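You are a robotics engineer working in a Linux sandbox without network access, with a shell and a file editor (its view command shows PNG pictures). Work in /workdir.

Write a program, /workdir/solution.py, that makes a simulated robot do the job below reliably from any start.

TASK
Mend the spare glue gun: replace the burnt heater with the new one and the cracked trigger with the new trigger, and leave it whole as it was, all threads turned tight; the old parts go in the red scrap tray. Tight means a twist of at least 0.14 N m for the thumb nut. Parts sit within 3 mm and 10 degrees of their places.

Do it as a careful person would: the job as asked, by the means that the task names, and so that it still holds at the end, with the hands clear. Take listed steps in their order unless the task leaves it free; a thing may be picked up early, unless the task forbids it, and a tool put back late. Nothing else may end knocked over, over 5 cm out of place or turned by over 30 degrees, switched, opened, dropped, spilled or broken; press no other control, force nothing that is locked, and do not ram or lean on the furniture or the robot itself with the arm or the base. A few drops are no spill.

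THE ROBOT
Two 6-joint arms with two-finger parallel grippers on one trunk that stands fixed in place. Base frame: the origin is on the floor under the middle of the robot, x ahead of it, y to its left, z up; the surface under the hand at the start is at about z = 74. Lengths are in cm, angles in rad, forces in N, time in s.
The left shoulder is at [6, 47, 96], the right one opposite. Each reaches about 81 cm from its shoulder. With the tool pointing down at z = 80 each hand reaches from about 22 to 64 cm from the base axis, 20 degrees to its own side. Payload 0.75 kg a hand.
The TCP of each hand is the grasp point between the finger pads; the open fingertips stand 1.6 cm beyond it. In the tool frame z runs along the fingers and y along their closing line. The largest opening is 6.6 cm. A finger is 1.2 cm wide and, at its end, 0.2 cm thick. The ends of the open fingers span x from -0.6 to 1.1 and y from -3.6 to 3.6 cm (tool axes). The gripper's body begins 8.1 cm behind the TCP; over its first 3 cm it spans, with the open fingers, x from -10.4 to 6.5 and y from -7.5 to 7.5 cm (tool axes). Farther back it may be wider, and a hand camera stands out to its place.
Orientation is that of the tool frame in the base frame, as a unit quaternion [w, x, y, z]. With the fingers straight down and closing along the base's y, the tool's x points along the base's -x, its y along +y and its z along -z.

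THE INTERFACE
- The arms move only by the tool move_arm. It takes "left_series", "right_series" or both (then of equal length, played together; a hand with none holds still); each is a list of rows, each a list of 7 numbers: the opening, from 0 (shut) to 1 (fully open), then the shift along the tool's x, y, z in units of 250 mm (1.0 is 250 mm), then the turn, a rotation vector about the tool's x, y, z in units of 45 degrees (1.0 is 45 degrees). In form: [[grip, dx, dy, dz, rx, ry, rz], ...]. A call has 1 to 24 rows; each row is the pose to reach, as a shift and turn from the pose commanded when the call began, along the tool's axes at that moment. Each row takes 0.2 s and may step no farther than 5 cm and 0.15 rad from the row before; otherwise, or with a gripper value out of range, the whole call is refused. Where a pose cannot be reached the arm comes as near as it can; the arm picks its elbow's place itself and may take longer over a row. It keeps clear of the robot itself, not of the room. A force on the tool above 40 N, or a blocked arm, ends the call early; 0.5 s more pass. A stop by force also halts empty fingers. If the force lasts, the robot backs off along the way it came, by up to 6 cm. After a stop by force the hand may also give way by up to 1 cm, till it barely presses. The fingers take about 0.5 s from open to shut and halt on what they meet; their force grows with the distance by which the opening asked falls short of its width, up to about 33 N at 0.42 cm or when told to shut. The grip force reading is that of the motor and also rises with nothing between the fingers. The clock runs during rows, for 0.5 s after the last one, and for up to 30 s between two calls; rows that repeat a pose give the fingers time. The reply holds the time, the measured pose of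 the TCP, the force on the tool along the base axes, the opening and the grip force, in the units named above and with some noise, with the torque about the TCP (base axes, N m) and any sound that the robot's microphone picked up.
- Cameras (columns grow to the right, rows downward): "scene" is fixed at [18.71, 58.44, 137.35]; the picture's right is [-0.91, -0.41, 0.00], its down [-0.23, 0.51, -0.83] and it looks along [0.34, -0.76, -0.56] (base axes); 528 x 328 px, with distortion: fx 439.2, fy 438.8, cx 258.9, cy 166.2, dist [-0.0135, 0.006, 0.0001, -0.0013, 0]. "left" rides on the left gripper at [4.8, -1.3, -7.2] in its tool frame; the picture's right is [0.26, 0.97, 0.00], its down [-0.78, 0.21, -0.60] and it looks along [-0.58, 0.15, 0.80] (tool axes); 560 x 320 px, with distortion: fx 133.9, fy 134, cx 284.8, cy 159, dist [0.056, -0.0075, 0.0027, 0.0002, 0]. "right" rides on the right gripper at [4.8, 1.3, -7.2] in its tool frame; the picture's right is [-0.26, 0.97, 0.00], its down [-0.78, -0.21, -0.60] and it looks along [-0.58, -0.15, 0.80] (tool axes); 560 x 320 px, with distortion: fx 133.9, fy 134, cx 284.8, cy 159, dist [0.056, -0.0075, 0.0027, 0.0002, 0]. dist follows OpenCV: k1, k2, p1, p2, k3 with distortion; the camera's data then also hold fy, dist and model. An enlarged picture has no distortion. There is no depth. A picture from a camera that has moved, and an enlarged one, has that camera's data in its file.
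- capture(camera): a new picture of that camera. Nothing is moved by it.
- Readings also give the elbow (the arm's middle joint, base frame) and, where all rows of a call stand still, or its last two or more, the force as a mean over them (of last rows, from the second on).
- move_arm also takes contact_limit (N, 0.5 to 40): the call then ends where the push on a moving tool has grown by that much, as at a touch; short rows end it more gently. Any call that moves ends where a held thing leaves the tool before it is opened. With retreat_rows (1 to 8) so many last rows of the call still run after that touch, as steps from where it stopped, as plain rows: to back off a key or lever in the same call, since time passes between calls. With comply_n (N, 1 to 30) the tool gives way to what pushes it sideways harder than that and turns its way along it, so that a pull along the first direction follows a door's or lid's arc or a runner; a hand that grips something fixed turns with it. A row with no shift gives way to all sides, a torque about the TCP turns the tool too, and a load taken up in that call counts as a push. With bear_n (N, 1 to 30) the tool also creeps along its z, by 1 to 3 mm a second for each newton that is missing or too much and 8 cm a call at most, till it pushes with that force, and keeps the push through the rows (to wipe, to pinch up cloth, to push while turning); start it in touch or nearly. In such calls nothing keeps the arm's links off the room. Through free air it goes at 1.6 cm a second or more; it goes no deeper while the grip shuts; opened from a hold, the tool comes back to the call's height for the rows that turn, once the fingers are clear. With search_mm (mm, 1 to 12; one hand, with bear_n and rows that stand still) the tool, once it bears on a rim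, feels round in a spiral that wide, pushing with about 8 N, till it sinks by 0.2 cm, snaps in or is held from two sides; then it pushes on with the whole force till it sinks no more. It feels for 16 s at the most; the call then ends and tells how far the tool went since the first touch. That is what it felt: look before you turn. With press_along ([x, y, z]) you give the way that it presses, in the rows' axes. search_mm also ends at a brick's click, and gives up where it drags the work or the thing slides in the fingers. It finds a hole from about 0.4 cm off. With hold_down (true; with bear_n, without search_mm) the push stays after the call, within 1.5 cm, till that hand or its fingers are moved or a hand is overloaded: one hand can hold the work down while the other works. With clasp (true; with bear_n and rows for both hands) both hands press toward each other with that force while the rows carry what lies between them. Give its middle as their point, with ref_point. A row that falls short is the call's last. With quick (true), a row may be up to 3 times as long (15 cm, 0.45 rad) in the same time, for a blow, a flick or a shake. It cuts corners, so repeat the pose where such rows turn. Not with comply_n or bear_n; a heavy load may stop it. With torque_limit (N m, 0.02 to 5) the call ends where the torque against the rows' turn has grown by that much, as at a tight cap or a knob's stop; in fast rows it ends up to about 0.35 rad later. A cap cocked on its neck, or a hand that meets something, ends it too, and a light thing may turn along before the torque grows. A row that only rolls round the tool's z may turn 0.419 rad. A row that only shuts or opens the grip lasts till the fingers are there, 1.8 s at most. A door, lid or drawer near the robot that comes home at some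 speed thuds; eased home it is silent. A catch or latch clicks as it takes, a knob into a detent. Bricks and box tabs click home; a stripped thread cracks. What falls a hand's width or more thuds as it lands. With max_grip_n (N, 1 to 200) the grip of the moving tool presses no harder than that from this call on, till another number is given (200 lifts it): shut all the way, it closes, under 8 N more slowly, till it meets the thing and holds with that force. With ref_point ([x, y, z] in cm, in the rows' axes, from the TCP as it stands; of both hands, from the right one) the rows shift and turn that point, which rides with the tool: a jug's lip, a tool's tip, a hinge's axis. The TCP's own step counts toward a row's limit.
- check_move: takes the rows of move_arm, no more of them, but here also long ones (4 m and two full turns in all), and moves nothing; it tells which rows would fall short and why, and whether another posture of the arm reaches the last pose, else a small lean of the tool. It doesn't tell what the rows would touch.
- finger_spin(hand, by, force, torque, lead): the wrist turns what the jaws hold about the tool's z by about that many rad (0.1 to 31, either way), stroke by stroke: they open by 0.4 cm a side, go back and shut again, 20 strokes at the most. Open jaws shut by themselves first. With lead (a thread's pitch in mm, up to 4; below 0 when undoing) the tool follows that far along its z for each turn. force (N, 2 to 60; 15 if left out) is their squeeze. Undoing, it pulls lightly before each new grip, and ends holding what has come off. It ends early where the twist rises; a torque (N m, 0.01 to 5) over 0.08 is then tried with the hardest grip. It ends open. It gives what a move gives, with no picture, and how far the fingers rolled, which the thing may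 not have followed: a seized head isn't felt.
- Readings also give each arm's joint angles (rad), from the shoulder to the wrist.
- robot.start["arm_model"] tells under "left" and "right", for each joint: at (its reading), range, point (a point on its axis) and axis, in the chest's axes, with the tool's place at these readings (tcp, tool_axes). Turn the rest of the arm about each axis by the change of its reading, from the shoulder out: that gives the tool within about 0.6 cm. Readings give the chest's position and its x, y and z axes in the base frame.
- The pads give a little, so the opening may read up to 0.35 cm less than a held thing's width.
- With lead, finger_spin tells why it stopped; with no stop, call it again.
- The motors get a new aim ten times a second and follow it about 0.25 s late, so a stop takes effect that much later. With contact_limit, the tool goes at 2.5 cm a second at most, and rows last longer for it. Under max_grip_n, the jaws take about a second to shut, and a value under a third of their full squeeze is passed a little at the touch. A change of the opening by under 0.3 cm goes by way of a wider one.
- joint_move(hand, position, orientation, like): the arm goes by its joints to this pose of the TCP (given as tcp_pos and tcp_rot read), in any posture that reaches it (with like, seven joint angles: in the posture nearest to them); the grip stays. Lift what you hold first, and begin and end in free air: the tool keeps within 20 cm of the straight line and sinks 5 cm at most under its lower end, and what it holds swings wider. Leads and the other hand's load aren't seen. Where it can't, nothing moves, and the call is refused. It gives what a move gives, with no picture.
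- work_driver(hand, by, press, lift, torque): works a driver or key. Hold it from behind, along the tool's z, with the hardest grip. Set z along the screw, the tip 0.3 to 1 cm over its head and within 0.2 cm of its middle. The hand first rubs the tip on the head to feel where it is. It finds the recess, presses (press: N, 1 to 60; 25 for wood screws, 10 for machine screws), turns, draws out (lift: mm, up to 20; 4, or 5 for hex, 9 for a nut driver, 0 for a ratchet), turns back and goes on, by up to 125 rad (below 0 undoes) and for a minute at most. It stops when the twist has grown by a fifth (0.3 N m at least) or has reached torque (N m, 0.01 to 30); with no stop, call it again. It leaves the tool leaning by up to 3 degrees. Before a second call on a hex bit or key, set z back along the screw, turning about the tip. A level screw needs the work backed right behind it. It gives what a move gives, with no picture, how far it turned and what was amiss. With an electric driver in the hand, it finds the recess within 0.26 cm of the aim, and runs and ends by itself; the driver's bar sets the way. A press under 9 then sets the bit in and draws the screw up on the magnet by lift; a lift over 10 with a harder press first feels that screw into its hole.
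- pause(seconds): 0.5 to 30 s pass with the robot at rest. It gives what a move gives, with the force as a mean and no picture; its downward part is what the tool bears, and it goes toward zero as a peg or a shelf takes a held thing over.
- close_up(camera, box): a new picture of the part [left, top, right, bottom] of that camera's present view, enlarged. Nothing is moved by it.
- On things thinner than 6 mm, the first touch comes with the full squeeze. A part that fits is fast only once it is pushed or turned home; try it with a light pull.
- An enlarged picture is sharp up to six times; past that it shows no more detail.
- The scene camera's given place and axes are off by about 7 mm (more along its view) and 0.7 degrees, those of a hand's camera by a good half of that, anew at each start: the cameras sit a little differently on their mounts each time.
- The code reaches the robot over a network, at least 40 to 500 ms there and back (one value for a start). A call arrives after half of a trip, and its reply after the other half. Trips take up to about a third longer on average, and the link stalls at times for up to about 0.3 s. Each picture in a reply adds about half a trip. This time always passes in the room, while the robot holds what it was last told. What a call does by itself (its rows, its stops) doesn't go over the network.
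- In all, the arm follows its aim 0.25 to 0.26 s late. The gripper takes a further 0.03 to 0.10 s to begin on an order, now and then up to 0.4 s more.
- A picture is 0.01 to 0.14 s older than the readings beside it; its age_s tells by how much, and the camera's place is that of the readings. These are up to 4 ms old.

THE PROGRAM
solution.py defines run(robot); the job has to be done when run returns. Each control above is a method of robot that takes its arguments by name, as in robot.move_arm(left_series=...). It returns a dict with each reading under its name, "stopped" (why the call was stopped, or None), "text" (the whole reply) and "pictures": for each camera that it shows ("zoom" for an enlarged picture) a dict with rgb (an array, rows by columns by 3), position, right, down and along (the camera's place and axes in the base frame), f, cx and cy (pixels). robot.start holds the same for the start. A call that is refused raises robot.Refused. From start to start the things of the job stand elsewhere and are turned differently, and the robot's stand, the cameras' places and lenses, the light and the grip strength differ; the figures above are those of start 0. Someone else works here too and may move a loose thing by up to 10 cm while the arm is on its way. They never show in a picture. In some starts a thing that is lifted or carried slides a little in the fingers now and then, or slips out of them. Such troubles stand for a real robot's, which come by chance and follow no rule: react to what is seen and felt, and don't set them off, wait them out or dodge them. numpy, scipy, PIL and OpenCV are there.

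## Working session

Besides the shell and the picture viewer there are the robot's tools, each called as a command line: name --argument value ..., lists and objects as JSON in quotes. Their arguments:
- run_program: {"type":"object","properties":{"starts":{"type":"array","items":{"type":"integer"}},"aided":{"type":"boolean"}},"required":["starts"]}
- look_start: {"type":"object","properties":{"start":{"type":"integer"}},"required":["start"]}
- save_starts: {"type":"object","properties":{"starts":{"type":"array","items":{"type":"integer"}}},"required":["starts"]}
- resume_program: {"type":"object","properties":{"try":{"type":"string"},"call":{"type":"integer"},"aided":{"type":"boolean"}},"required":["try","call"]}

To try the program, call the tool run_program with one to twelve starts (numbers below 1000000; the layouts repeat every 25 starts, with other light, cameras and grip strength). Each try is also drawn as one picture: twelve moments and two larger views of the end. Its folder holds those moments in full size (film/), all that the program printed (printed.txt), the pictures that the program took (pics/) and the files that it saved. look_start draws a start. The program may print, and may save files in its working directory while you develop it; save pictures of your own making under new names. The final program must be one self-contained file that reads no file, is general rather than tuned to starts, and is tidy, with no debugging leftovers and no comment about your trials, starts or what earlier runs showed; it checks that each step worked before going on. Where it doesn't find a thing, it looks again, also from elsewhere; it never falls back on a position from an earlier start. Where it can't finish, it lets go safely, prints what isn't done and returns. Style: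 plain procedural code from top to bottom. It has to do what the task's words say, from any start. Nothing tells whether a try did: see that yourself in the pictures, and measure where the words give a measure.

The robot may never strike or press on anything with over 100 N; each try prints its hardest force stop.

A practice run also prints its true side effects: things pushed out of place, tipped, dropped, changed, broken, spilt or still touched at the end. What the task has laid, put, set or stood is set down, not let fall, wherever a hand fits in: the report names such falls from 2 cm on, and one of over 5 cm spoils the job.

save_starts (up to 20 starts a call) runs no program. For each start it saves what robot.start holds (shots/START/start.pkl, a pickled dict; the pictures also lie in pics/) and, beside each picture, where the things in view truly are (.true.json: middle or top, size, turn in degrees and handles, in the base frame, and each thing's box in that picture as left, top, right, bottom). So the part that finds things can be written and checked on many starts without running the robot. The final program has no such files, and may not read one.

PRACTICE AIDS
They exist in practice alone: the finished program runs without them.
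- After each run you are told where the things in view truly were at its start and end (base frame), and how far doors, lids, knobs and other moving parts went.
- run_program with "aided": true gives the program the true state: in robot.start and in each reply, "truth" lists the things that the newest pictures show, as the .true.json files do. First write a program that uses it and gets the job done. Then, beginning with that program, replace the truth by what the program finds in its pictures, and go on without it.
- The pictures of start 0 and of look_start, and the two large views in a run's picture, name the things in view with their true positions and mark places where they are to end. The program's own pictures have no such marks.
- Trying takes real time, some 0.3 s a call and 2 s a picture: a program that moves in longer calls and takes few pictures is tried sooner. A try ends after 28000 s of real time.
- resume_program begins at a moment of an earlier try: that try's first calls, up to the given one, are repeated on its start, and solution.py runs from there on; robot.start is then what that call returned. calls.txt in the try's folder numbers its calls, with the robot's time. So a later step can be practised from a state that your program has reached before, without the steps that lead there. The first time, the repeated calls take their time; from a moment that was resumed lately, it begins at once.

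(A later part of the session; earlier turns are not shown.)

```bash
cd /workdir && cat src/f_carry.py
```

```text
# ---------------------------------------------------------------- planning a carry

LEANS = (0, 8, -8, 15, -15, 21, -21, 26, -26, 31, -31)
SPARE = 1.3
TRIES = 4


def grips_on(thing):
    """The poses that the tool may take on a thing, in the thing's axes, each with what speaks against it."""
    grips = []
    for number, yaw in enumerate(thing["headings"]):
        for lean in LEANS:
            tips = np.add(thing["grip"], (0, 0, 0.4 * abs(np.sin(np.radians(lean)))))
            grips.append((pose(tips, tool_down(yaw, lean, yaw)) @ pose((-PAD, 0, -TIP)), 1.5 * number if thing["kind"] == "trigger" else 0))
    return grips


def obstacles(job, *but):
    return np.vstack([apply(thing["pose"], thing["dots"]) for thing in known(job, *but)] + job["blocked"])


def clearance(job, tool, width, opening, dots):
    """How far the fingers, between two openings, and the gripper's body stay from the dots and the bench."""
    x, y, z = apply(inv(tool), dots).T
    up, y = np.clip(TIP - z, 0, 5.6), np.abs(y)
    fingers = np.max([z - TIP, -0.16 - 0.36 * up - x, x - 0.84 - 0.2 * up, width / 2 - y, y - opening / 2 - 0.18 - 0.42 * up], 0)
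    body = np.max([z + 8.1, -10.4 - x, x - 6.5, y - 7.5], 0)
    camera = np.max([z + 6.8, 2.5 - x, x - 7.2, y - 3.5], 0)
    corners = apply(tool, [(-10.4, 0, -8.1), (6.5, 7.5, -8.1), (6.5, -7.5, -8.1), (7.2, 0, -6.8)])
    return min(fingers.min(), body.min() - 0.4, camera.min() - 0.4, corners[:, 2].min() - job["floor"] - 0.6)


def strain(hand, job, tool, width, dots, care=1.0):
    """What speaks against a hand's gripping at this pose; None if it can't. care: how much room it is to leave."""
    lean = 180 - tilt_of(tool)
    room = min(margin(hand, tool), margin(hand, raised(tool, 4.5))) if lean < 40 else -1
    if room < 0.04 * (care - 1):
        return None
    gap = clearance(job, tool, width, width + SPARE, dots)
    if gap < 0.2 * care - 0.12:
        return None
    behind = apply(inv(job["gun"]["pose"]) @ tool, level(rect(-10.4, 7.2, -7.5, 7.5), -8.1))
    over_leaflet = np.maximum(behind[:, 1] - 0.7 * behind[:, 2] - 16, 0) * (np.abs(behind[:, 0]) < 30)
    stretched = max(1.05 - posture(hand, tool)[2] + hand["offsets"][2], 0)
    return (lean / 22) ** 2 + 5 * stretched ** 2 + 8 * max(0.08 - room, 0) + 2 * max(0.25 - gap, 0) + 2 * over_leaflet.max()


def holds_at(job, thing, M, choices, dots):
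    """Those of the choices (cost, hand, grip) that work with the thing at pose M, cheapest first."""
    found = [(strain(hand, job, M @ grip, thing["width"], dots), cost, hand, grip) for cost, hand, grip in choices]
    return sorted([(more + cost, hand, grip) for more, cost, hand, grip in found if more is not None], key=lambda hold: hold[0])


def free_places(job, thing, anchor, room, gap, near, step=2.0):
    """Places (cost, anchor, pose in its axes) within a room where the thing would lie a gap clear of all else, nearest first."""
    (x, y, z), half = room
    others = apply(inv(anchor["pose"]), obstacles(job, thing, *([anchor] if anchor["kind"] == "tray" else [])))
    tree, dots = cKDTree(others[:, :2]), thing["dots"][np.unique(np.round(thing["dots"][:, :2] / 0.8), axis=0, return_index=True)[1]]
    middle = np.r_[middle_of(thing, np.eye(4))[:2], 0]
    spots = np.array([(x + a * step, y + b * step, z) for a in range(-int(half[0] / step), int(half[0] / step) + 1)
                      for b in range(-int(half[1] / step), int(half[1] / step) + 1)])
    places = []
    for yaw in range(0, 360, 30):
        turned = flat(yaw=yaw) @ pose(-middle)
        points = spots[:, None] + apply(turned, dots)
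        fits = (np.abs(points[..., :2] - (x, y)) < half).all((1, 2)) & (apply(anchor["pose"], points)[..., 0].min(1) > 24)
        gaps = tree.query(points[fits][..., :2], distance_upper_bound=gap + 1.5)[0].min(1, initial=gap + 1.5)
        places += [(0.1 * norm(apply(anchor["pose"], spot)[:2] - near[:2]) + 0.5 * (gap + 1.5 - g), anchor, pose(spot) @ turned)
                   for spot, g in zip(spots[fits], gaps) if g > gap]
    return sorted(places, key=lambda place: place[0])


def on_board(job, thing, near):
    return free_places(job, thing, job["gun"], BOARD_ROOM, 2.2, near)


def best_place(job, thing, holds, places, dots, onward=None):
    """The cheapest (cost, hand, grip, place) among the holds and the places, or None. onward: choices of which one has to work there too."""
    best = None
    for number, place in enumerate(places):
        M = place[1]["pose"] @ place[2]
        if best is not None and holds[0][0] + place[0] >= best[0] - 0.3:
            break
        useful = [hold for hold in holds if distance(hold[1], M[:3, 3]) < 75 and (best is None or hold[0] + place[0] < best[0])]
        thorough = number < 12 or number % 37 == 0
        there = holds_at(job, thing, M, useful if thorough else useful[:4], dots)
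        next_holds = [(0,)] if onward is None or not there else holds_at(job, thing, M, onward[:10], dots)
        if there and next_holds:
            cost = there[0][0] + place[0] + next_holds[0][0] - (onward[0][0] if onward else 0)
            if best is None or cost < best[0]:
                best = (cost, *there[0][1:], place)
    return best


def plan(job, thing, places):
    """The hand, the grip and the place for the thing's next carry, and whether that is one of the places or a stop on the way."""
    dots = obstacles(job, thing)
    choices = [(cost + 1.5 * hand["resting"] + 1.5 * (not hand["trued"]), hand, grip) for hand in job["hands"] for grip, cost in grips_on(thing)]
    holder = [hand for hand in job["hands"] if hand["holds"] is thing]
    holds = [(0, holder[0], inv(thing["held"]))] if holder else holds_at(job, thing, thing["pose"], choices, dots)
    if not holds:
        raise Trouble("no hand gets a grip on the %s" % thing["name"])
    best = best_place(job, thing, holds, places, dots)
    if best:
        return (*best[1:], True)
    for _, anchor, seat in places[::len(places) // 40 + 1]:
        onward = holds_at(job, thing, anchor["pose"] @ seat, choices, dots)
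        near = (thing["pose"][:3, 3] + (anchor["pose"] @ seat)[:3, 3]) / 2
        best = onward and best_place(job, thing, holds, on_board(job, thing, near), dots, onward)
        if best:
            return (*best[1:], False)
    raise Trouble("the hands can't take the %s to its place" % thing["name"])


# ---------------------------------------------------------------- picking up and putting down

IN_PLACE = (0.3, 0.3, 0.05, 0.1, 0.1, 0.5)
IN_SEAT = (0.15, 0.15, 0.015, 0.2, 0.2, 3)
LYING = (0.5, 0.5, 0.05, 0.3, 0.3, 5)
NUDGES = [(0, 0), (0, 0), (0.1, 0), (-0.1, 0), (0, 0.1), (0, -0.1), (0.2, 0), (-0.2, 0)]


def view_of(hand, *items):
    """A close picture of things (thing, pose), large ones only as far as they lie near the fingertips."""
    tips = apply(hand["at"], (0, 0, TIP))
    points = np.vstack([apply(M, thing["dots"][::5]) for thing, M in items])
    return close_view(hand, np.vstack([points[norm((points - tips)[:, :2], axis=1) < 8], around(tips - (0, 0, 1), 2.5)]))


def see_gun(job, pic):
    """Corrects the gun's pose. Returns whether it was seen."""
    score = refit(job, [pic], job["gun"], IN_PLACE, 0.4, 1)
    print("   gun", ps(job["gun"]["pose"]), round(score, 2))  # DEV
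    return score > SEEN or refit(job, [pic], job["gun"], IN_PLACE, 2.0, 8) > SEEN


def see_thing(hand, job, thing):
    """Corrects the pose of a thing that lies under the hand. Returns whether it was seen there."""
    gun = job["gun"]
    pic = view_of(hand, (thing, thing["pose"]), *[(gun, gun["pose"])] * (thing["on"] is gun))
    if thing["on"] is gun and not see_gun(job, pic):
        return False
    shape, others = outside_of(job, thing)
    if thing["on"] is gun:
        M, score = fit([pic], shape, thing["pose"], IN_SEAT, others=others)
    else:
        M, score = fit([pic], shape, thing["pose"], LYING, 0.8, 6, others)
    loose, loose_score = fit([pic], shape, M, ANYHOW, others=others, reach=16)
    print("   see", thing["name"], ps(inv(gun["pose"]) @ M), round(score, 2), "loose", ps(inv(gun["pose"]) @ loose), round(loose_score, 2))  # DEV
    if loose_score > score + 0.12:
        M, score = loose, loose_score
    if score > SEEN:
        shift(job, thing, M)
    return score > SEEN


def see_load(hand, job, pic):
    """Corrects where the held thing sits in the fingers. It can slide and swing between the pads, but hardly otherwise."""
    thing = hand["holds"]
    shape, others = outside_of(job, thing)
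    guess, pads = pic["tool"] @ thing["held"], pic["tool"] @ pose((PAD, 0, TIP - 0.4))
    M, score = fit([pic], shape, guess, (0.15, 0.15, 0.02, 0.4, 0.4, 2), others=others)
    shape, play_in_pads = moved(shape, inv(pads) @ guess), (0.5, 0.2, 0.3, 1, 8, 3)
    tries = [fit([pic], shape, pads, play_in_pads, others=others, reach=20)]
    if max(score, tries[0][1]) < 0.9 * thing["best score"]:
        tries += [fit([pic], shape, pads @ pose((0, 0, slide), rot([0, np.radians(swing), 0])), play_in_pads, 1.0, 4, others, 20)
                  for swing in (-25, -12, 0, 12, 25) for slide in (0, 0.5)]
    loose, loose_score = max(tries, key=lambda t: t[1])
    print("   load", ps(inv(guess) @ M), round(score, 2), "loose", ps(inv(pads) @ loose), round(loose_score, 2))  # DEV
    if loose_score > score + 0.08:
        M, score = loose @ inv(pads) @ guess, loose_score
    if score < SEEN:
        raise Setback("the %s doesn't show in the fingers" % thing["name"])
    thing["held"], thing["pose"], thing["best score"] = inv(pic["tool"]) @ M, M, score


def take_hold(hand, thing):
    """Notes that the shut fingers have a thing between them."""
    if not thing["width"] - 0.5 < hand["opening"] < thing["width"] + 0.3:
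        raise Setback("the fingers didn't close on the %s" % thing["name"])
    thing["held"], thing["best score"] = inv(hand["at"]) @ thing["pose"], 0.6
    hand["holds"], thing["on"] = thing, None


def lift_out(hand, entry):
    """Lifts the load straight up and gently, till it is clear of its seat."""
    start = hand["at"]
    for height in np.arange(0.4, entry + 1.6, 0.5):
        glide(hand, raised(start, height), free=False, straight=True)
        if hand["at"][2, 3] > start[2, 3] + entry + 0.2:
            return
    raise Setback("the %s sticks in its seat" % hand["holds"]["name"])


def pick(hand, job, thing, grip):
    top = apply(thing["pose"], thing["dots"])[:, 2].max()
    entry = thing["entry"] if thing["on"] is job["gun"] else 0
    ask_opening(hand, thing["width"] + SPARE)
    rise(hand, job)
    travel(hand, at_height(hand, thing["pose"] @ grip, job["floor"] + CARRY + 0.4))
    glide(hand, at_height(hand, thing["pose"] @ grip, top + 1.2))
    if not see_thing(hand, job, thing):
        thing["lost"] = True
        raise Setback("the %s isn't where it was" % thing["name"])
    tool = thing["pose"] @ grip
    settle(hand, at_height(hand, tool, top + 0.5), 0.15, 0.35, 3)
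    glide(hand, raised(tool, 0.15), straight=True)
    if not settle(hand, tool, 0.1, 0.13, 5) and not settle(hand, tool, 0.25, 0.25, 2):
        raise Setback("the fingers don't get round the %s" % thing["name"])
    miss = (hand["at"] - tool)[:3, 3]  # DEV
    set_opening(hand, 0, max_grip_n=job["squeeze"])
    print("   gripped", thing["name"], hand["opening"], miss.round(2), (hand["at"] - tool)[:3, 3].round(2), hand["joints"].round(2))  # DEV
    if abs(miss_of(hand, tool)[1]) > 0.45:
        raise Setback("the fingers closed too high or too low on the %s" % thing["name"])
    thing["pose"] = pose(-(inv(hand["at"]) @ tool)[1, 3] * hand["at"][:3, 1]) @ thing["pose"]
    take_hold(hand, thing)
    if entry:
        lift_out(hand, entry)
    rise(hand, job, CARRY)


def lower(hand, goal, height):
    """Lowers the load from a height over its goal till it bears on something. Returns how far above the goal that is."""
    trace = [(hand["at"] - raised(goal, height))[:3, 3].round(2)]  # DEV
    while height > -0.9:
        height -= 0.4
        glide(hand, raised(goal, height), free=False, straight=True)
        trace.append(((hand["at"] - goal)[:3, 3].round(2).tolist(), hand["push"]))  # DEV
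        if miss_of(hand, goal)[1] > height + 0.15 and hand["push"] > TOUCH:
            break
    print("   lower", *trace)  # DEV
    return miss_of(hand, goal)[1]


def let_go(hand, job, place):
    """Opens the fingers, lifts them clear and looks whether the thing lies at its place."""
    thing, (_, anchor, seat) = hand["holds"], place
    hand["holds"], thing["pose"] = None, anchor["pose"] @ seat
    thing["on"] = anchor if seat[2, 3] > 0.1 else None
    set_opening(hand, thing["width"] + SPARE)
    glide(hand, at_height(hand, hand["at"], apply(thing["pose"], thing["dots"])[:, 2].max() + 1.2), straight=True)
    if not see_thing(hand, job, thing):
        thing["lost"] = True
        raise Setback("the %s doesn't lie where it was put" % thing["name"])


def tool_for(hand, job, place):
    """The tool's pose with which the held thing is at a place."""
    thing = hand["holds"]
    tool = place[1]["pose"] @ place[2] @ inv(thing["held"])
    if strain(hand, job, tool, thing["width"], obstacles(job, thing), 0.0) is None:
        raise Setback("the %s has shifted in the fingers" % thing["name"])
    return tool


def set_down(hand, job, thing, place):
    """Sets the held thing down on the board or in the tray."""
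    _, anchor, seat = place
    travel(hand, at_height(hand, tool_for(hand, job, place), job["floor"] + CARRY))
    see_load(hand, job, view_of(hand, (thing, thing["pose"])))
    if anchor["kind"] == "tray":
        if refit(job, [close_view(hand, apply(anchor["pose"], anchor["dots"][::20]))], anchor, LYING, 1.0, 4) < SEEN:
            anchor["lost"] = True
            raise Setback("the tray isn't where it was")
    goal = tool_for(hand, job, place)
    for height in (2.2, 0.6):
        glide(hand, raised(goal, height), straight=True)
        if hand["push"] > TOUCH:
            break
    if lower(hand, goal, height) > 0.5:
        job["blocked"].append(apply(anchor["pose"] @ seat, thing["dots"]))
        raise Setback("something lies where the %s was to go" % thing["name"])
    let_go(hand, job, place)


def aside(hand, job, tool):
    """A pose near the given one from which the camera sees past the load to the most of the gun."""
    gun, thing = job["gun"], hand["holds"]

    def sight(M):
        pic = {**hand["lens"], "f": 400.0, "fy": 400.0, "cx": 1000, "cy": 1000, "rgb": np.zeros((2000, 2000, 1), np.uint8), "dist": np.zeros(5)}
        V = inv(M @ hand["mount"])
        blockers = [apply(V @ M, finger_triangles(hand["opening"])), apply(V @ M @ thing["held"], thing["shape"]["tris"])]
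        return len(edge_samples(pic, gun["shape"], V @ gun["pose"], blockers)[0]) * (margin(hand, M) > 0)

    return max([pose(6 * heading(way)) @ tool for way in range(0, 360, 45)], key=sight)


def fit_in(hand, job, thing, place):
    """Lowers the held thing into its seat in the gun; where it lands on the rim, looks again and tries a little to the side."""
    gun, entry = job["gun"], thing["entry"]
    above = at_height(hand, raised(tool_for(hand, job, place), entry + 0.6), job["floor"] + CARRY)
    travel(hand, aside(hand, job, above) if thing["kind"] == "cover" else above)
    for attempt, nudge in enumerate([None] + NUDGES):
        if attempt:
            settle(hand, raised(tool_for(hand, job, place), entry + 0.5), 0.15, 0.25, 2)
        pic = view_of(hand, (thing, thing["pose"]), (gun, gun["pose"]))
        see_load(hand, job, pic)
        if not (attempt and thing["kind"] == "cover") and not see_gun(job, pic):
            raise Setback("the gun doesn't show under the %s" % thing["name"])
        if not attempt:
            glide(hand, at_height(hand, raised(tool_for(hand, job, place), entry + 0.6), job["floor"] + CARRY - 0.2))
            continue
        goal = tool_for(hand, job, place)
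        goal = pose(goal[:3, :2] @ nudge * (1, 1, 0)) @ goal
        settle(hand, raised(goal, entry + 0.25), 0.05, 0.2, 6)
        if lower(hand, goal, entry + 0.25) < min(0.25, entry / 2):
            return let_go(hand, job, place)
        lift_out(hand, goal[2, 3] + entry - hand["at"][2, 3])
    raise Setback("the %s doesn't go into its seat" % thing["name"])


def sits_at(thing, place):
    """Whether a thing lies as it would at a place, give or take the play of its seat."""
    D = inv(place[1]["pose"] @ place[2]) @ thing["pose"]
    return norm(D[:2, 3]) < 0.22 and abs(D[2, 3]) < 0.2 and tilt_of(D) < 5 and (abs(yaw_of(D)) < 6 or thing["kind"] == "nut")


def bring(job, thing, places):
    """Takes a thing to one of the places that places() lists, by way of a stop on the board if need be."""
    for _ in range(TRIES):
        hand = None
        try:
            if thing["lost"]:
                find(job, thing)
            hand, grip, place, arrives = plan(job, thing, places())
            print("  plan", thing["name"], hand["name"], ps(thing["pose"] @ grip), ps(place[1]["pose"] @ place[2]), arrives, job_clock(job))  # DEV
            take_turn(hand, job)
            if hand["holds"] is None:
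                pick(hand, job, thing, grip)
            rise(hand, job, CARRY)
            snug = place[1] is job["gun"] and place[2][2, 3] > 0.1
            (fit_in if snug else set_down)(hand, job, thing, place)
            if snug and not sits_at(thing, place):
                raise Setback("the %s doesn't sit right" % thing["name"])
            if arrives:
                return
        except Setback as setback:
            print("Again:", setback)
            if hand and hand["holds"] is None:
                set_opening(hand, thing["width"] + SPARE)
    raise Trouble("the %s didn't get to its place" % thing["name"])
```

```bash
cd /workdir && cat src/e_see.py src/c_shapes.py
```

```text
# ---------------------------------------------------------------- things and where they are

# Colours, as ranges of red, blue and light against the bench's beige (logarithms).
COLOURS = {"green": ((-9, -0.35), (-9, 9), (-1.3, 9)), "red": ((0.4, 9), (-0.3, 9), (-9, 9)), "orange": ((0.22, 0.9), (-9, -0.13), (-9, 9)),
           "brass": ((-0.15, 0.3), (-9, -0.2), (-9, 9)), "dark": ((-0.3, 0.35), (-0.2, 9), (-9, -0.5))}
SEEN = 0.45
ON_BENCH = (0.5, 0.5, 0.15, 0.3, 0.3, 5)
ANYHOW = (0.5, 0.5, 0.5, 10, 10, 10)


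def new_thing(job, name, kind, on=None, seat=None, **more):
    """A thing of the job. One that is on another moves with it; one without a pose has not been found yet."""
    thing = {"turns": (0,), "rolls": (0,), **KINDS[kind], "name": name, "kind": kind, "on": on, "lost": on is None, **more}
    thing["pose"] = None if on is None else on["pose"] @ (SEATS[kind] if seat is None else seat)
    thing["dots"] = dots_on(thing["shape"], 0.35)
    job["things"].append(thing)
    return thing


def middle_of(thing, M=None):
    return apply(thing["pose"] if M is None else M, (thing["dots"].min(0) + thing["dots"].max(0)) / 2)


def shift(job, thing, M):
    for other in job["things"]:
        if other["on"] is thing:
            other["pose"] = M @ inv(thing["pose"]) @ other["pose"]
    thing["pose"] = M


def known(job, *but):
    return [thing for thing in job["things"] if not thing["lost"] and not any(thing is other for other in but)]


def outside_of(job, thing):
    """The shape that a thing shows, and the things near it that may hide it. The gun's body shows together with its cover."""
    lids = [other for other in known(job) if other["on"] is thing and other["kind"] == "cover"]
    shape = join(thing["shape"], *[moved(lid["shape"], inv(thing["pose"]) @ lid["pose"]) for lid in lids])
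    near = [other for other in known(job, thing, *lids) if thing["pose"] is not None and norm(middle_of(other) - middle_of(thing)) < 16]
    return shape, [(other["shape"], other["pose"]) for other in near]


def refit(job, pics, thing, spread, span=0.0, turn=0.0, reach=9):
    """Corrects a thing's pose by the pictures, if they show it. Returns how well they do."""
    shape, others = outside_of(job, thing)
    M, score = fit(pics, shape, thing["pose"], spread, span, turn, others, reach)
    if score > SEEN:
        shift(job, thing, M)
    return score


def hues(pic):
    if "hues" not in pic:
        r, g, b = np.moveaxis(np.log(cv2.GaussianBlur(pic["rgb"].astype(np.float32), (0, 0), 1.0) + 4), 2, 0)
        values = np.dstack([r - g, b - g, g])
        beige = (g > np.percentile(g, 40)) & (r - g > -0.1) & (r - g < 0.45) & (b - g < 0)
        pic["hues"] = values - np.median(values[beige] if beige.any() else values[0], axis=0)
    return pic["hues"]


def coloured(pic, colour):
    """Which pixels have a colour, the fingers aside."""
    low, high = np.array(COLOURS[colour]).T
    mask = ((hues(pic) > low) & (hues(pic) < high)).all(2).astype(np.uint8)
    for corners in np.clip(pixels(pic, pic["fingers"]), -4000, 4000).astype(np.int32):
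        cv2.fillConvexPoly(mask, corners, 0)
    return cv2.morphologyEx(mask, cv2.MORPH_OPEN, np.ones((3, 3), np.uint8))


def on_plane(pic, uv, height):
    rays = np.c_[(uv - (pic["cx"], pic["cy"])) / pic["f"], np.ones(len(uv))] @ pic["pose"][:3, :3].T
    return pic["pose"][:3, 3] + rays * (height - pic["pose"][2, 3]) / np.minimum(rays[:, 2:], -0.2)


def patches(job, pic, thing):
    """The middles of the patches of a thing's colour and size in a picture, likeliest first."""
    if not thing["colour"]:
        return []
    labels, found = cv2.connectedComponents(coloured(pic, thing["colour"]))[1], []
    for label in np.flatnonzero(np.bincount(labels.ravel())[1:] > 30) + 1:
        points = on_plane(pic, np.argwhere(labels == label)[:, ::-1], job["floor"] + thing["spot"][2])
        depth = apply(inv(pic["pose"]), points)[:, 2]
        areas = depth ** 3 / pic["f"] ** 2 / (pic["pose"][2, 3] - points[:, 2])
        size = np.log(areas.sum() / thing["area"])
        if -1.0 < size < 1.0:
            found.append((abs(size), np.average(points, 0, areas)))
    return [point for _, point in sorted(found, key=lambda patch: patch[0])[:3]]


def in_view(pic, thing, M):
    """The share of a thing that lies in the picture and not behind the fingers."""
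    points = apply(inv(pic["pose"]) @ M, thing["dots"][::len(thing["dots"]) // 100 + 1])
    return (in_picture(pic, pixels(pic, points)) & ~hidden(points, pic["fingers"])).mean()


def search(job, pic, thing, points, slopes=(np.zeros(3),)):
    """The pose that suits a picture best, with the thing's spot near one of the points, turned anyhow and sloping in one of these ways."""
    shape = GUN if thing["kind"] == "body" else thing["shape"]
    blockers, tries = blockers_in(pic, []), []
    span = 2.0 if thing["area"] > 50 else 1.2
    for point in points:
        for slope in slopes:
            for yaw in range(0, 360 // len(thing["turns"]), 24):
                M = flat(*point, yaw) @ pose(R=rot(np.radians(slope))) @ pose(-np.array(thing["spot"]))
                tries.append(rough_fit(pic, shape, M, span, 12, blockers, 70))
    spread = ANYHOW if len(slopes) > 1 else (0.5, 0.5, 0.8, 2, 2, 5)
    tries = [fit([pic], shape, M, spread, reach=14) for M, _ in sorted(tries, key=lambda t: -t[1])[:2 + len(slopes)]]
    return max([(M, score * in_view(pic, thing, M) ** 0.5) for M, score in tries], key=lambda t: t[1], default=(None, 0.0))


# ---------------------------------------------------------------- looking with the hands

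CARRY = 4.6
LOOKOUTS = [(42, -4), (38, -26), (54, -24), (54, -4), (30, -8), (44, -42), (36, 14), (52, 16), (62, -38), (28, -38), (40, 32)]
SLOPES = [np.zeros(3)] + [25 * heading(a) for a in (0, 90, 180, 270)]
ON_EDGE = [np.array([0, 90, 0]), np.array([0, -90, 0]), np.array([90, 0, 0])]


def rise(hand, job, height=CARRY + 0.6):
    """Lifts the hand, with its load, straight up to a height over the board."""
    lift = job["floor"] + height - lowest(hand, hand["at"])
    if lift > 3:
        move(hand, raised(hand["at"], lift))
    elif lift > 0.25:
        glide(hand, raised(hand["at"], lift), straight=True)


def rest(hand, job):
    """Takes a hand out of the way, to its own side."""
    if not hand["resting"]:
        rise(hand, job, 9)
        travel(hand, pose((36, 42 * hand["side"], job["floor"] + 25), tool_down(0)))
        hand["resting"] = True


def take_turn(hand, job):
    """Makes room for one hand to work. At its first turn it learns where it truly is."""
    for other in job["hands"]:
        if other is not hand:
            rest(other, job)
    hand["resting"] = False
    if not hand["trued"] and not job["gun"]["lost"]:
        study_gun(hand, job)


def hand_for(job, point):
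    """The hand to look at a place with: one that is at work, if it gets near."""
    return min(job["hands"], key=lambda hand: max(distance(hand, point), 62) + 3 * hand["resting"] + 4 * (not hand["trued"]) + 0.1 * hand["side"])


def view_from_above(hand, job, point, height, radius, turn=0.0):
    """Takes the open hand over a place and returns a picture of it."""
    way, far = bearing(hand, point), distance(hand, point)
    tool = pose((*(np.asarray(point)[:2] + heading(way)[:2] * min(1.8, 63 - far)), job["floor"] + height),
                tool_down(way + turn, np.clip(2 * (far - 53), 0, 22), way))
    for _ in range(15):
        if margin(hand, tool) < 0:
            tool = pose(-heading(way)) @ tool
    ask_opening(hand, FULL_OPENING)
    rise(hand, job)
    travel(hand, tool)
    return close_view(hand, level(ring(radius, *point[:2], n=8), job["floor"] + 1))


def study_gun(hand, job):
    """Looks at the gun from several sides and corrects the hand's readings by what it sees."""
    gun, views = job["gun"], []
    G, shape = gun["pose"], outside_of(job, gun)[0]
    way = bearing(hand, G[:3, 3])
    middle = G[:3, 3] + heading(way) * min(0, 55 - distance(hand, G[:3, 3]))
    ask_opening(hand, FULL_OPENING)
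    for out, up, yaw, lean in ((0, 14, 0, 0), (0, 14, 120, 0), (4, 10, 50, 20), (4, 10, -50, 20), (0, 14, -120, 0), (0, 9, 0, 0)):
        target = pose(middle + out * heading(way) + (0, 0, up), tool_down(way + yaw, lean, way))
        if margin(hand, target) < 0:
            continue
        travel(hand, target)
        if not views and not find_mount(hand):
            continue
        pic = close_view(hand, apply(G, level(OUTLINE, 2)))
        seen = fit([pic], shape, G, (1, 1, 1, 3, 3, 3), 2.0 if views else 3.5, 6, reach=14)[0]
        seen, score = fit([pic], shape, seen, (1, 1, 1, 3, 3, 3), 0.4, 1)
        if score > 0.55:
            G = seen
            views.append((hand["joints"], inv(pic["pose"]) @ seen))
    if len(views) < 3:
        raise Setback("the %s camera doesn't show the gun well" % hand["name"])
    G, spread = true_up(hand, views, G, job["floor"])
    print("   trued", ps(G), round(spread, 3), len(views))  # DEV
    if any(other["trued"] for other in job["hands"]):
        hand["base"] = gun["pose"] @ inv(G)
        locate(hand, hand["read"])
    else:
        shift(job, gun, G)
        job["floor"] = G[2, 3]
    hand["trued"] = True


def taken(job, thing, point):
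    """Whether a small thing that is known lies at a point."""
    return any(other["kind"] in ("nut", "heater") and norm((apply(other["pose"], other["dots"]) - point)[:, :2], axis=1).min() < 0.4
               for other in known(job, thing) if other["on"] is None)


def inspect(job, thing, point):
    """Looks for a thing near a point, closely and from two sides. Returns whether it is there."""
    hand = hand_for(job, point)
    take_turn(hand, job)
    big = thing["area"] > 50
    height, radius = (15, 11) if big else (8.5, 6.5)
    first = view_from_above(hand, job, point, height, radius, -30)
    points = [p for p in patches(job, first, thing) if norm((p - point)[:2]) < radius and not taken(job, thing, p)]
    if not thing["colour"]:
        points = [point + (x, y, 0) for x in (-2.4, 0, 2.4) for y in (-2.4, 0, 2.4)]
    M, score = search(job, first, thing, points)
    if score < 0.62 and not big:
        M, score = max((M, score), search(job, first, thing, points, SLOPES + ON_EDGE), key=lambda t: t[1])
    if score < 0.35:
        return False
    shape = GUN if thing["kind"] == "body" else thing["shape"]
    second = view_from_above(hand, job, middle_of(thing, M), height, radius, 30)
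    if hand["trued"]:
        M, score = fit([second, first], shape, M, ANYHOW, reach=14)
    else:
        M, score = fit([second], shape, M, ANYHOW, 2.0, 5, reach=14)
    print("   inspect", thing["name"], ps(M), round(tilt_of(M)), round(score, 2))  # DEV
    if score < 0.5:
        return False
    M = min([M @ about(middle_of(thing, np.eye(4)), rot([np.radians(roll), 0, 0])) for roll in thing["rolls"]], key=tilt_of)
    if tilt_of(M) < 5:
        M = about(middle_of(thing, M), flat(yaw=yaw_of(M))[:3, :3] @ M[:3, :3].T) @ M
    if thing["pose"] is None:
        thing["pose"] = M
    shift(job, thing, M)
    thing["lost"], thing["on"] = False, None
    return True


def find(job, thing):
    """Finds a thing: first where it was last, then from above that place and from the other lookouts."""
    places = [np.array([x, y, job["floor"]]) for x, y in LOOKOUTS]
    if thing["pose"] is not None:
        last = np.r_[apply(thing["pose"], thing["spot"])[:2], job["floor"] + thing["spot"][2]]
        if inspect(job, thing, last):
            return
        places = [last] + sorted(places, key=lambda place: norm(place - last))
        job["overviews"].clear()
    for place in places:
        key = tuple(place[:2])
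        if key not in job["overviews"]:
            hand = hand_for(job, place)
            take_turn(hand, job)
            job["overviews"][key] = view_from_above(hand, job, place, 18, 14)
        pic = job["overviews"][key]
        for point in patches(job, pic, thing):
            if not taken(job, thing, point) and search(job, pic, thing, [point])[1] > 0.3 and inspect(job, thing, point):
                return
    raise Trouble("the %s isn't to be seen" % thing["name"])
# ---------------------------------------------------------------- the things' shapes (cm)
# The gun's own axes: x toward its rear, y toward its top, z up from the board.

TIP = 1.6
PAD = 0.34
FINGER = loft(level([(-2.16, 0.55), (1.93, 0.55), (1.98, 2.51), (-2.16, 2.51)], -4.0), level(rect(-0.155, 0.835, 0, 0.18), TIP), skip=(0,))
FINGER_BULK = join(loft(level([(-2.26, 0.48), (2.02, 0.48), (2.07, 2.6), (-2.26, 2.6)], -4.0), level(rect(-0.21, 0.89, -0.05, 0.24), TIP + 0.05)),
                   moved(lathe([(0.85, 0.5), (0.85, 2.6)], 2.44, 4.75, n=12), pose(R=rot([-np.pi / 2, 0, 0]))))

OUTLINE = np.array([(-7.99, 4.06), (-5.96, 2.85), (-1.92, 2.85), (-0.94, 1.13), (2.1, 1.12), (3.64, -6.47), (4.46, -7.17), (7.44, -6.77),
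                    (7.96, -5.85), (6.1, 2.8), (6.85, 2.85), (7.25, 3.55), (7.25, 6.3), (6.44, 7.08), (-5.96, 7.05), (-7.99, 5.83)])
STUDS = np.array([(0.75, 6.15), (5.45, -4.45)])
STUD = lathe([(0.25, 1.3), (0.25, 3.65), (0.17, 3.8)], n=16, skip=(0, 1))
BODY = join(prism(OUTLINE, 0, 0.3, skip=(1,)), wall(OUTLINE[:4], 0.31, 1.3), wall(np.vstack([(1.72, 1.13), OUTLINE[4:]]), 0.31, 1.3),
            *[join(lathe([(0.5, 0.3), (0.5, 1.3)], *stud, n=16, skip=(0,)), moved(STUD, pose((*stud, 0)))) for stud in STUDS])
COVER = join(prism(OUTLINE, 0, 1.6, skip=(0,)), mark(rect(-5.8, -0.93, 4.04, 5.9), 1.61), *[mark(ring(0.32, *stud), 1.61) for stud in STUDS])
NUT = join(lathe([(0.99, 0.23), (0.978, 1.14)], n=32), mark(ring(0.906, n=32), 1.18), mark(ring(0.285), 1.15),
           bulk(lathe([(0.5, 0), (0.5, 0.23)], n=8)))
GUN = join(BODY, moved(COVER, pose((0, 0, 1.3))), *[moved(NUT, pose((*stud, 2.92))) for stud in STUDS])
FEEDER = prism(rect(-1.345, 1.345, -0.9, 0.9), 0, 1.32, skip=(0,))
LINK = join(prism(np.vstack([arc(0.65, 1.6, 0, -125, 125, 17), arc(0.65, -1.6, 0, 55, 305, 17)]), 0, 0.7),
            mark(ring(0.29, 1.6), 0.7), mark(ring(0.29, -1.6), 0.7))
TRIGGER_PIN = (1.72, 0.29)
TRIGGER = join(prism(np.vstack([arc(0.86, 0, 0, 42, 338, 22), arc(0.45, *TRIGGER_PIN, -80, 100, 9)]), 0, 1.32), mark(ring(0.334), 1.32),
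               prism([(0.795, -0.79), (-0.8, -0.8), (-1.29, -5.06), (-0.88, -5.43), (-0.02, -5.13)], 0, 1.23),
               lathe([(0.21, 1.32), (0.21, 1.77), (0.14, 2.0)], *TRIGGER_PIN, n=12, skip=(0, 1)))
HEATER_AXIS = pose((0, 0, 1.01), rot([0, np.pi / 2, 0]))
HEATER = join(prism(rect(-1.88, 1.88, -0.972, 0.972), 0.04, 1.98), moved(lathe([(0.7, 1.88), (0.7, 3.555)], skip=(0,)), HEATER_AXIS),
              moved(lathe([(0.155, -5.83), (0.5, -4.6), (0.5, -1.88)], skip=(1, 2)), HEATER_AXIS))
TRAY_RIM = np.vstack([(6.5, 0.02), arc(1, 5.5, 5.25, 0, 90, 4), arc(1, -5.5, 5.25, 90, 180, 4), arc(1, -5.5, -5.25, 180, 270, 4),
                      arc(1, 5.5, -5.25, 270, 360, 4), (6.5, 0)])
TRAY = join(wall(TRAY_RIM, 0.24, 2.5), bulk(prism(rect(-6, 6, -5.7, 5.7), 0, 0.4)))

# Flat room to put things down: its middle and half its size, in the gun's and in the tray's axes.
BOARD_ROOM = ((-0.8, -2.75, 0), (35.5, 14.5))
TRAY_ROOM = ((0, 0, 0.4), (5.4, 5.1))

# A kind of thing. colour and spot: what to look for, and where on it. turns, rolls: those about its z and x that leave it alike.
# grip: where the fingertips' middle goes, with the headings that the tool may take there and the width between the pads.
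# entry: how far it has to be lifted to come clear of its seat in the gun.
KINDS = {
    "body": {"shape": BODY, "colour": "green", "spot": (1.7, 2.2, 2.9), "area": 100},
    "feeder": {"shape": FEEDER},
    "tray": {"shape": TRAY, "colour": "red", "spot": (0, 0, 1.5), "area": 160, "turns": (0, 180)},
    "cover": {"shape": COVER, "colour": "green", "spot": (1.7, 2.2, 1.6), "area": 90,
              "grip": (4.4, -0.5, 0.7), "headings": (101.5, -78.5), "width": 4.3, "entry": 2.55},
    "nut": {"shape": NUT, "colour": "brass", "spot": (0, 0, 0.9), "area": 3.5, "turns": range(0, 360, 30), "rolls": (0, 180),
            "grip": (0, 0, 0.35), "headings": range(0, 360, 30), "width": 2.0, "entry": 0.45},
    "link": {"shape": LINK, "colour": "dark", "spot": (0, 0, 0.6), "area": 5, "turns": (0, 180), "rolls": (0, 180),
             "grip": (0, 0, 0.13), "headings": (0, 180), "width": 1.1, "entry": 0.55},
    "heater": {"shape": HEATER, "colour": "red", "spot": (2.7, 0, 1.2), "area": 2.4, "rolls": (0, 90, 180, 270),
               "grip": (-0.1, 0, 1.17), "headings": (0, 180), "width": 2.0, "entry": 1.0},
    "trigger": {"shape": TRIGGER, "colour": "orange", "spot": (0, -1.8, 1.1), "area": 10,
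                "grip": (-0.25, -2.3, 0.5), "headings": (-99, 81), "width": 1.42, "entry": 1.5},
}

# Where the parts sit in the gun.
NUT_TIGHT, NUT_FREE = 2.92, 3.42
SEATS = {"cover": flat(z=1.3), "feeder": flat(4.2, 4.95, 0.33), "link": flat(3.2, 3.75, 1.82, 49), "heater": flat(-4.01, 4.96, 0.3),
         "trigger": flat(0.44, 2.25, 0.35)}
```

```bash
cd /workdir && cat src/b_fit.py
```

```text
# ---------------------------------------------------------------- fitting shapes to pictures

def pixels(pic, points):
    """Where points, given in the camera's axes, lie in a picture."""
    depth = np.maximum(points[..., 2], 0.05)
    x, y = points[..., 0] / depth, points[..., 1] / depth
    if "dist" in pic:
        k1, k2, p1, p2, k3 = pic["dist"]
        r = np.minimum(x * x + y * y, 6.0)
        s = 1 + k1 * r + k2 * r * r + k3 * r ** 3
        x, y = x * s + 2 * p1 * x * y + p2 * (r + 2 * x * x), y * s + p1 * (r + 2 * y * y) + 2 * p2 * x * y
    return np.stack([pic["f"] * x + pic["cx"], pic.get("fy", pic["f"]) * y + pic["cy"]], -1)


def in_picture(pic, uv, margin=3):
    h, w = pic["rgb"].shape[:2]
    return (uv[..., 0] > margin) & (uv[..., 0] < w - 1 - margin) & (uv[..., 1] > margin) & (uv[..., 1] < h - 1 - margin)


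def sample(image, uv):
    uv = uv.astype(np.float32)
    return cv2.remap(image, uv[..., 0], uv[..., 1], cv2.INTER_LINEAR, borderMode=cv2.BORDER_REPLICATE)


def tones(pic):
    """The picture as lightness, red against green, and yellow against blue."""
    if "tones" not in pic:
        rgb = cv2.GaussianBlur(pic["rgb"].astype(np.float32), (0, 0), 0.7)
        r, g, b = np.moveaxis(np.sqrt(rgb / 255 + 0.02), 2, 0)
        pic["tones"] = np.dstack([(r + g + b) / 3, 1.5 * (r - g), 0.5 * (r + g) - b])
    return pic["tones"]


def slopes(pic, stride):
    """How the tones change to the right and downward over so many pixels."""
    if ("slopes", stride) not in pic:
        smooth = cv2.GaussianBlur(tones(pic), (0, 0), 0.45 * stride)
        pic["slopes", stride] = [cv2.Sobel(smooth, cv2.CV_32F, *d) * (0.3 * stride) for d in ((1, 0), (0, 1))]
    return pic["slopes", stride]


def hidden(points, tris, slack=0.04):
    """Which points (camera's axes) lie behind one of the triangles."""
    a, b, c = tris[:, 0], tris[:, 1], tris[:, 2]
    normal = unit(np.cross(b - a, c - a))
    offset = (normal * a).sum(1)
    front = offset < -1e-6
    a, b, c, normal, offset = a[front], b[front], c[front], normal[front], offset[front]
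    rays = points.astype(np.float32)
    covered = rays @ normal.T.astype(np.float32) < (offset - slack).astype(np.float32)
    for p, q in ((a, b), (b, c), (c, a)):
        covered &= rays @ unit(np.cross(q, p)).T.astype(np.float32) >= 0
    return covered.any(1)


def edge_samples(pic, shape, M, blockers=(), spacing=5.0):
    """The visible edge points of a shape at pose M (camera's axes), as edge numbers and shares of their lengths."""
    e = moved(shape, M)["edges"]
    middle = (e[:, :3] + e[:, 3:6]) / 2
    f1, f2 = -(e[:, 6:9] * unit(middle)).sum(1), -(e[:, 9:12] * unit(middle)).sum(1)
    shows = np.where(e[:, 12] > 0, np.maximum(f1, f2) > 0.02, f1 * f2 < 0) & (np.minimum(e[:, 2], e[:, 5]) > 0.5)
    length = np.minimum(norm(pixels(pic, e[:, :3]) - pixels(pic, e[:, 3:6]), axis=1), 1500) * shows
    count = np.diff(np.r_[0, np.round(np.cumsum(length) / spacing)]).astype(int)
    index = np.repeat(np.arange(len(e)), count)
    share = (np.arange(len(index)) - np.repeat(np.cumsum(count) - count, count) + 0.5) / count[index]
    points = e[index, :3] + share[:, None] * (e[index, 3:6] - e[index, :3])
    seen = in_picture(pic, pixels(pic, points))
    index, share, points = index[seen], share[seen], points[seen]
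    outward = unit(e[index, 6:9] + e[index, 9:12])
    seen = ~hidden(points + 0.015 * outward, np.vstack([apply(M, shape["tris"]), *blockers]))
    return index[seen], share[seen]


def edge_points(shape, index, share):
    e = shape["edges"][index]
    return e[:, :3] + share[:, None] * (e[:, 3:6] - e[:, :3]), unit(e[:, 3:6] - e[:, :3])


def edge_normals(pic, M, points, along):
    uv = pixels(pic, apply(M, points))
    tangent = unit(pixels(pic, apply(M, points + 0.01 * along)) - uv)
    return uv, tangent[:, ::-1] * [-1, 1]


def edge_strength(pic, uv, normal, reach):
    """How sharply the picture changes across each edge point, at half-pixel steps to either side."""
    steps = np.arange(-2 * reach - 4, 2 * reach + 5) / 2
    line = uv[:, None] + steps[None, :, None] * normal[:, None]
    tangent = normal[:, None, ::-1] * [1, -1]
    profile = sum(sample(tones(pic), line + k * tangent) for k in (-2, -1, 0, 1, 2)) / 5
    slope = profile[:, 4:] - profile[:, :-4]
    return norm(slope, axis=2) * in_picture(pic, line[:, 2:-2], 1), steps[2:-2]


def edge_peaks(pic, uv, normal, reach, most=4):
    """The places and weights of the strongest picture edges across each edge point."""
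    strength, steps = edge_strength(pic, uv, normal, reach)
    before, here, after = strength[:, :-2], strength[:, 1:-1], strength[:, 2:]
    peak = np.where((here > before) & (here >= after) & (before > 0) & (after > 0), here, 0)
    place = steps[1:-1] + 0.25 * (before - after) / np.minimum(before - 2 * here + after, -1e-9)
    best = np.argsort(-peak, 1)[:, :most]
    peak, place = np.take_along_axis(peak, best, 1), np.take_along_axis(place, best, 1)
    weight = np.clip((peak - 0.008) / 0.04, 0, 1)
    return np.where(weight > 0, place, 99.0), weight


def nearest_peak(place, weight, shift, width):
    """For edge points that have shifted: the miss to the likeliest peak, and its robust weight."""
    miss = place - shift[:, None]
    vote = weight * np.exp(-0.5 * (miss / width) ** 2)
    best = vote.argmax(1)
    rows = np.arange(len(best))
    return miss[rows, best], vote[rows, best]


def nudged(M, x):
    return M @ pose(x[:3], rot(x[3:]))


def slid(pic, M, points, along, span, turn):
    """The level shift and turn of the frame M (camera's axes) that lays the edge points best on picture edges, and how well."""
    centre = points.mean(0)
    scale = pic["f"] / max(apply(M, centre)[2], 1.0)
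    stride = max(round(span * scale / 9), 2)
    gx, gy = slopes(pic, stride)
    step = stride / scale
    grid = np.arange(-int(span / step), int(span / step) + 1) * step
    shifts = np.array([(x, y) for x in grid for y in grid])
    size = np.percentile(norm(points - centre, axis=1), 90)
    count = int(min(np.radians(turn) * size / step, 12))
    best = (np.eye(4), -1)
    for angle in np.arange(-count, count + 1) * np.radians(turn) / max(count, 1):
        turned = about(centre, rot([0, 0, angle]))
        uv, normal = edge_normals(pic, M, apply(turned, points), along @ turned[:3, :3].T)
        dx, dy = [(pixels(pic, apply(M @ pose(d) @ turned, points)) - uv) * 10 for d in ((0.1, 0, 0), (0, 0.1, 0))]
        at = uv + shifts[:, :1, None] * dx + shifts[:, 1:, None] * dy
        normal = normal.astype(np.float32)
        across = norm(sample(gx, at) * normal[:, :1] + sample(gy, at) * normal[:, 1:], axis=2)
        score = (across / (across + 0.08) * in_picture(pic, at)).mean(1) * (1 - 0.08 * (shifts ** 2).sum(1) / span ** 2)
        if score.max() > best[1]:
            best = (pose((*shifts[score.argmax()], 0)) @ turned, score.max())
    return best


def rough_fit(pic, shape, M, span, turn, blockers, most=250):
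    """The best pose within a level shift of span (cm) and turn (degrees) of M, and how well it suits."""
    V = inv(pic["pose"])
    points, along = edge_points(shape, *edge_samples(pic, shape, V @ M, blockers))
    if len(points) < 12:
        return M, 0.0
    every = len(points) // most + 1
    shift, score = slid(pic, V, apply(M, points[::every]), along[::every] @ M[:3, :3].T, span, turn)
    return shift @ M, score


def blockers_in(pic, others):
    return [pic["fingers"]] + [apply(inv(pic["pose"]) @ M, shape["tris"]) for shape, M in others]


def fit(pics, shape, guess, spread, span=0.0, turn=0.0, others=(), reach=9):
    """The pose of a shape that suits the pictures best, and how well (0 to 1).

    spread: how far the guess may be off along and about its own axes (cm, degrees).
    span, turn: the range of a first level search. others: (shape, pose) pairs that may hide it."""
    sigma = np.r_[spread[:3], np.radians(spread[3:])]
    views, blockers = [inv(pic["pose"]) for pic in pics], [blockers_in(pic, others) for pic in pics]
    if span:
        guess = rough_fit(pics[0], shape, guess, span, turn, blockers[0])[0]
    M = guess
    for stage, (reach, width) in enumerate(((reach, 0.4 * reach), (5, 2.0), (3, 1.2), (3, 0.9))):
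        if stage in (0, 2):
            seen = [edge_points(shape, *edge_samples(pic, shape, V @ M, b, 4.0)) for pic, V, b in zip(pics, views, blockers)]
            if sum(len(points) for points, _ in seen) < 12:
                return guess, 0.0
        rows = []
        for pic, V, (points, along) in zip(pics, views, seen):
            if len(points):
                uv, normal = edge_normals(pic, V @ M, points, along)
                rates = [((pixels(pic, apply(V @ nudged(M, d), points)) - uv) * normal).sum(1) for d in np.eye(6) * 1e-5]
                rows.append((np.array(rates).T * 1e5, *edge_peaks(pic, uv, normal, reach)))
        J, place, weight = [np.vstack(column) for column in zip(*rows)]
        back = inv(M) @ guess
        back, x = np.r_[back[:3, 3], rotvec(back)], np.zeros(6)
        for k in range(8):
            miss, vote = nearest_peak(place, weight, J @ x, width * (1.6 if k < 3 else 1))
            trust = vote / (4 * width ** 2)
            x += np.linalg.solve(J.T @ (J * trust[:, None]) + np.diag(sigma ** -2), J.T @ (trust * miss) + (back - x) / sigma ** 2)
        M = nudged(M, x)
    return M, float(vote.mean())
```

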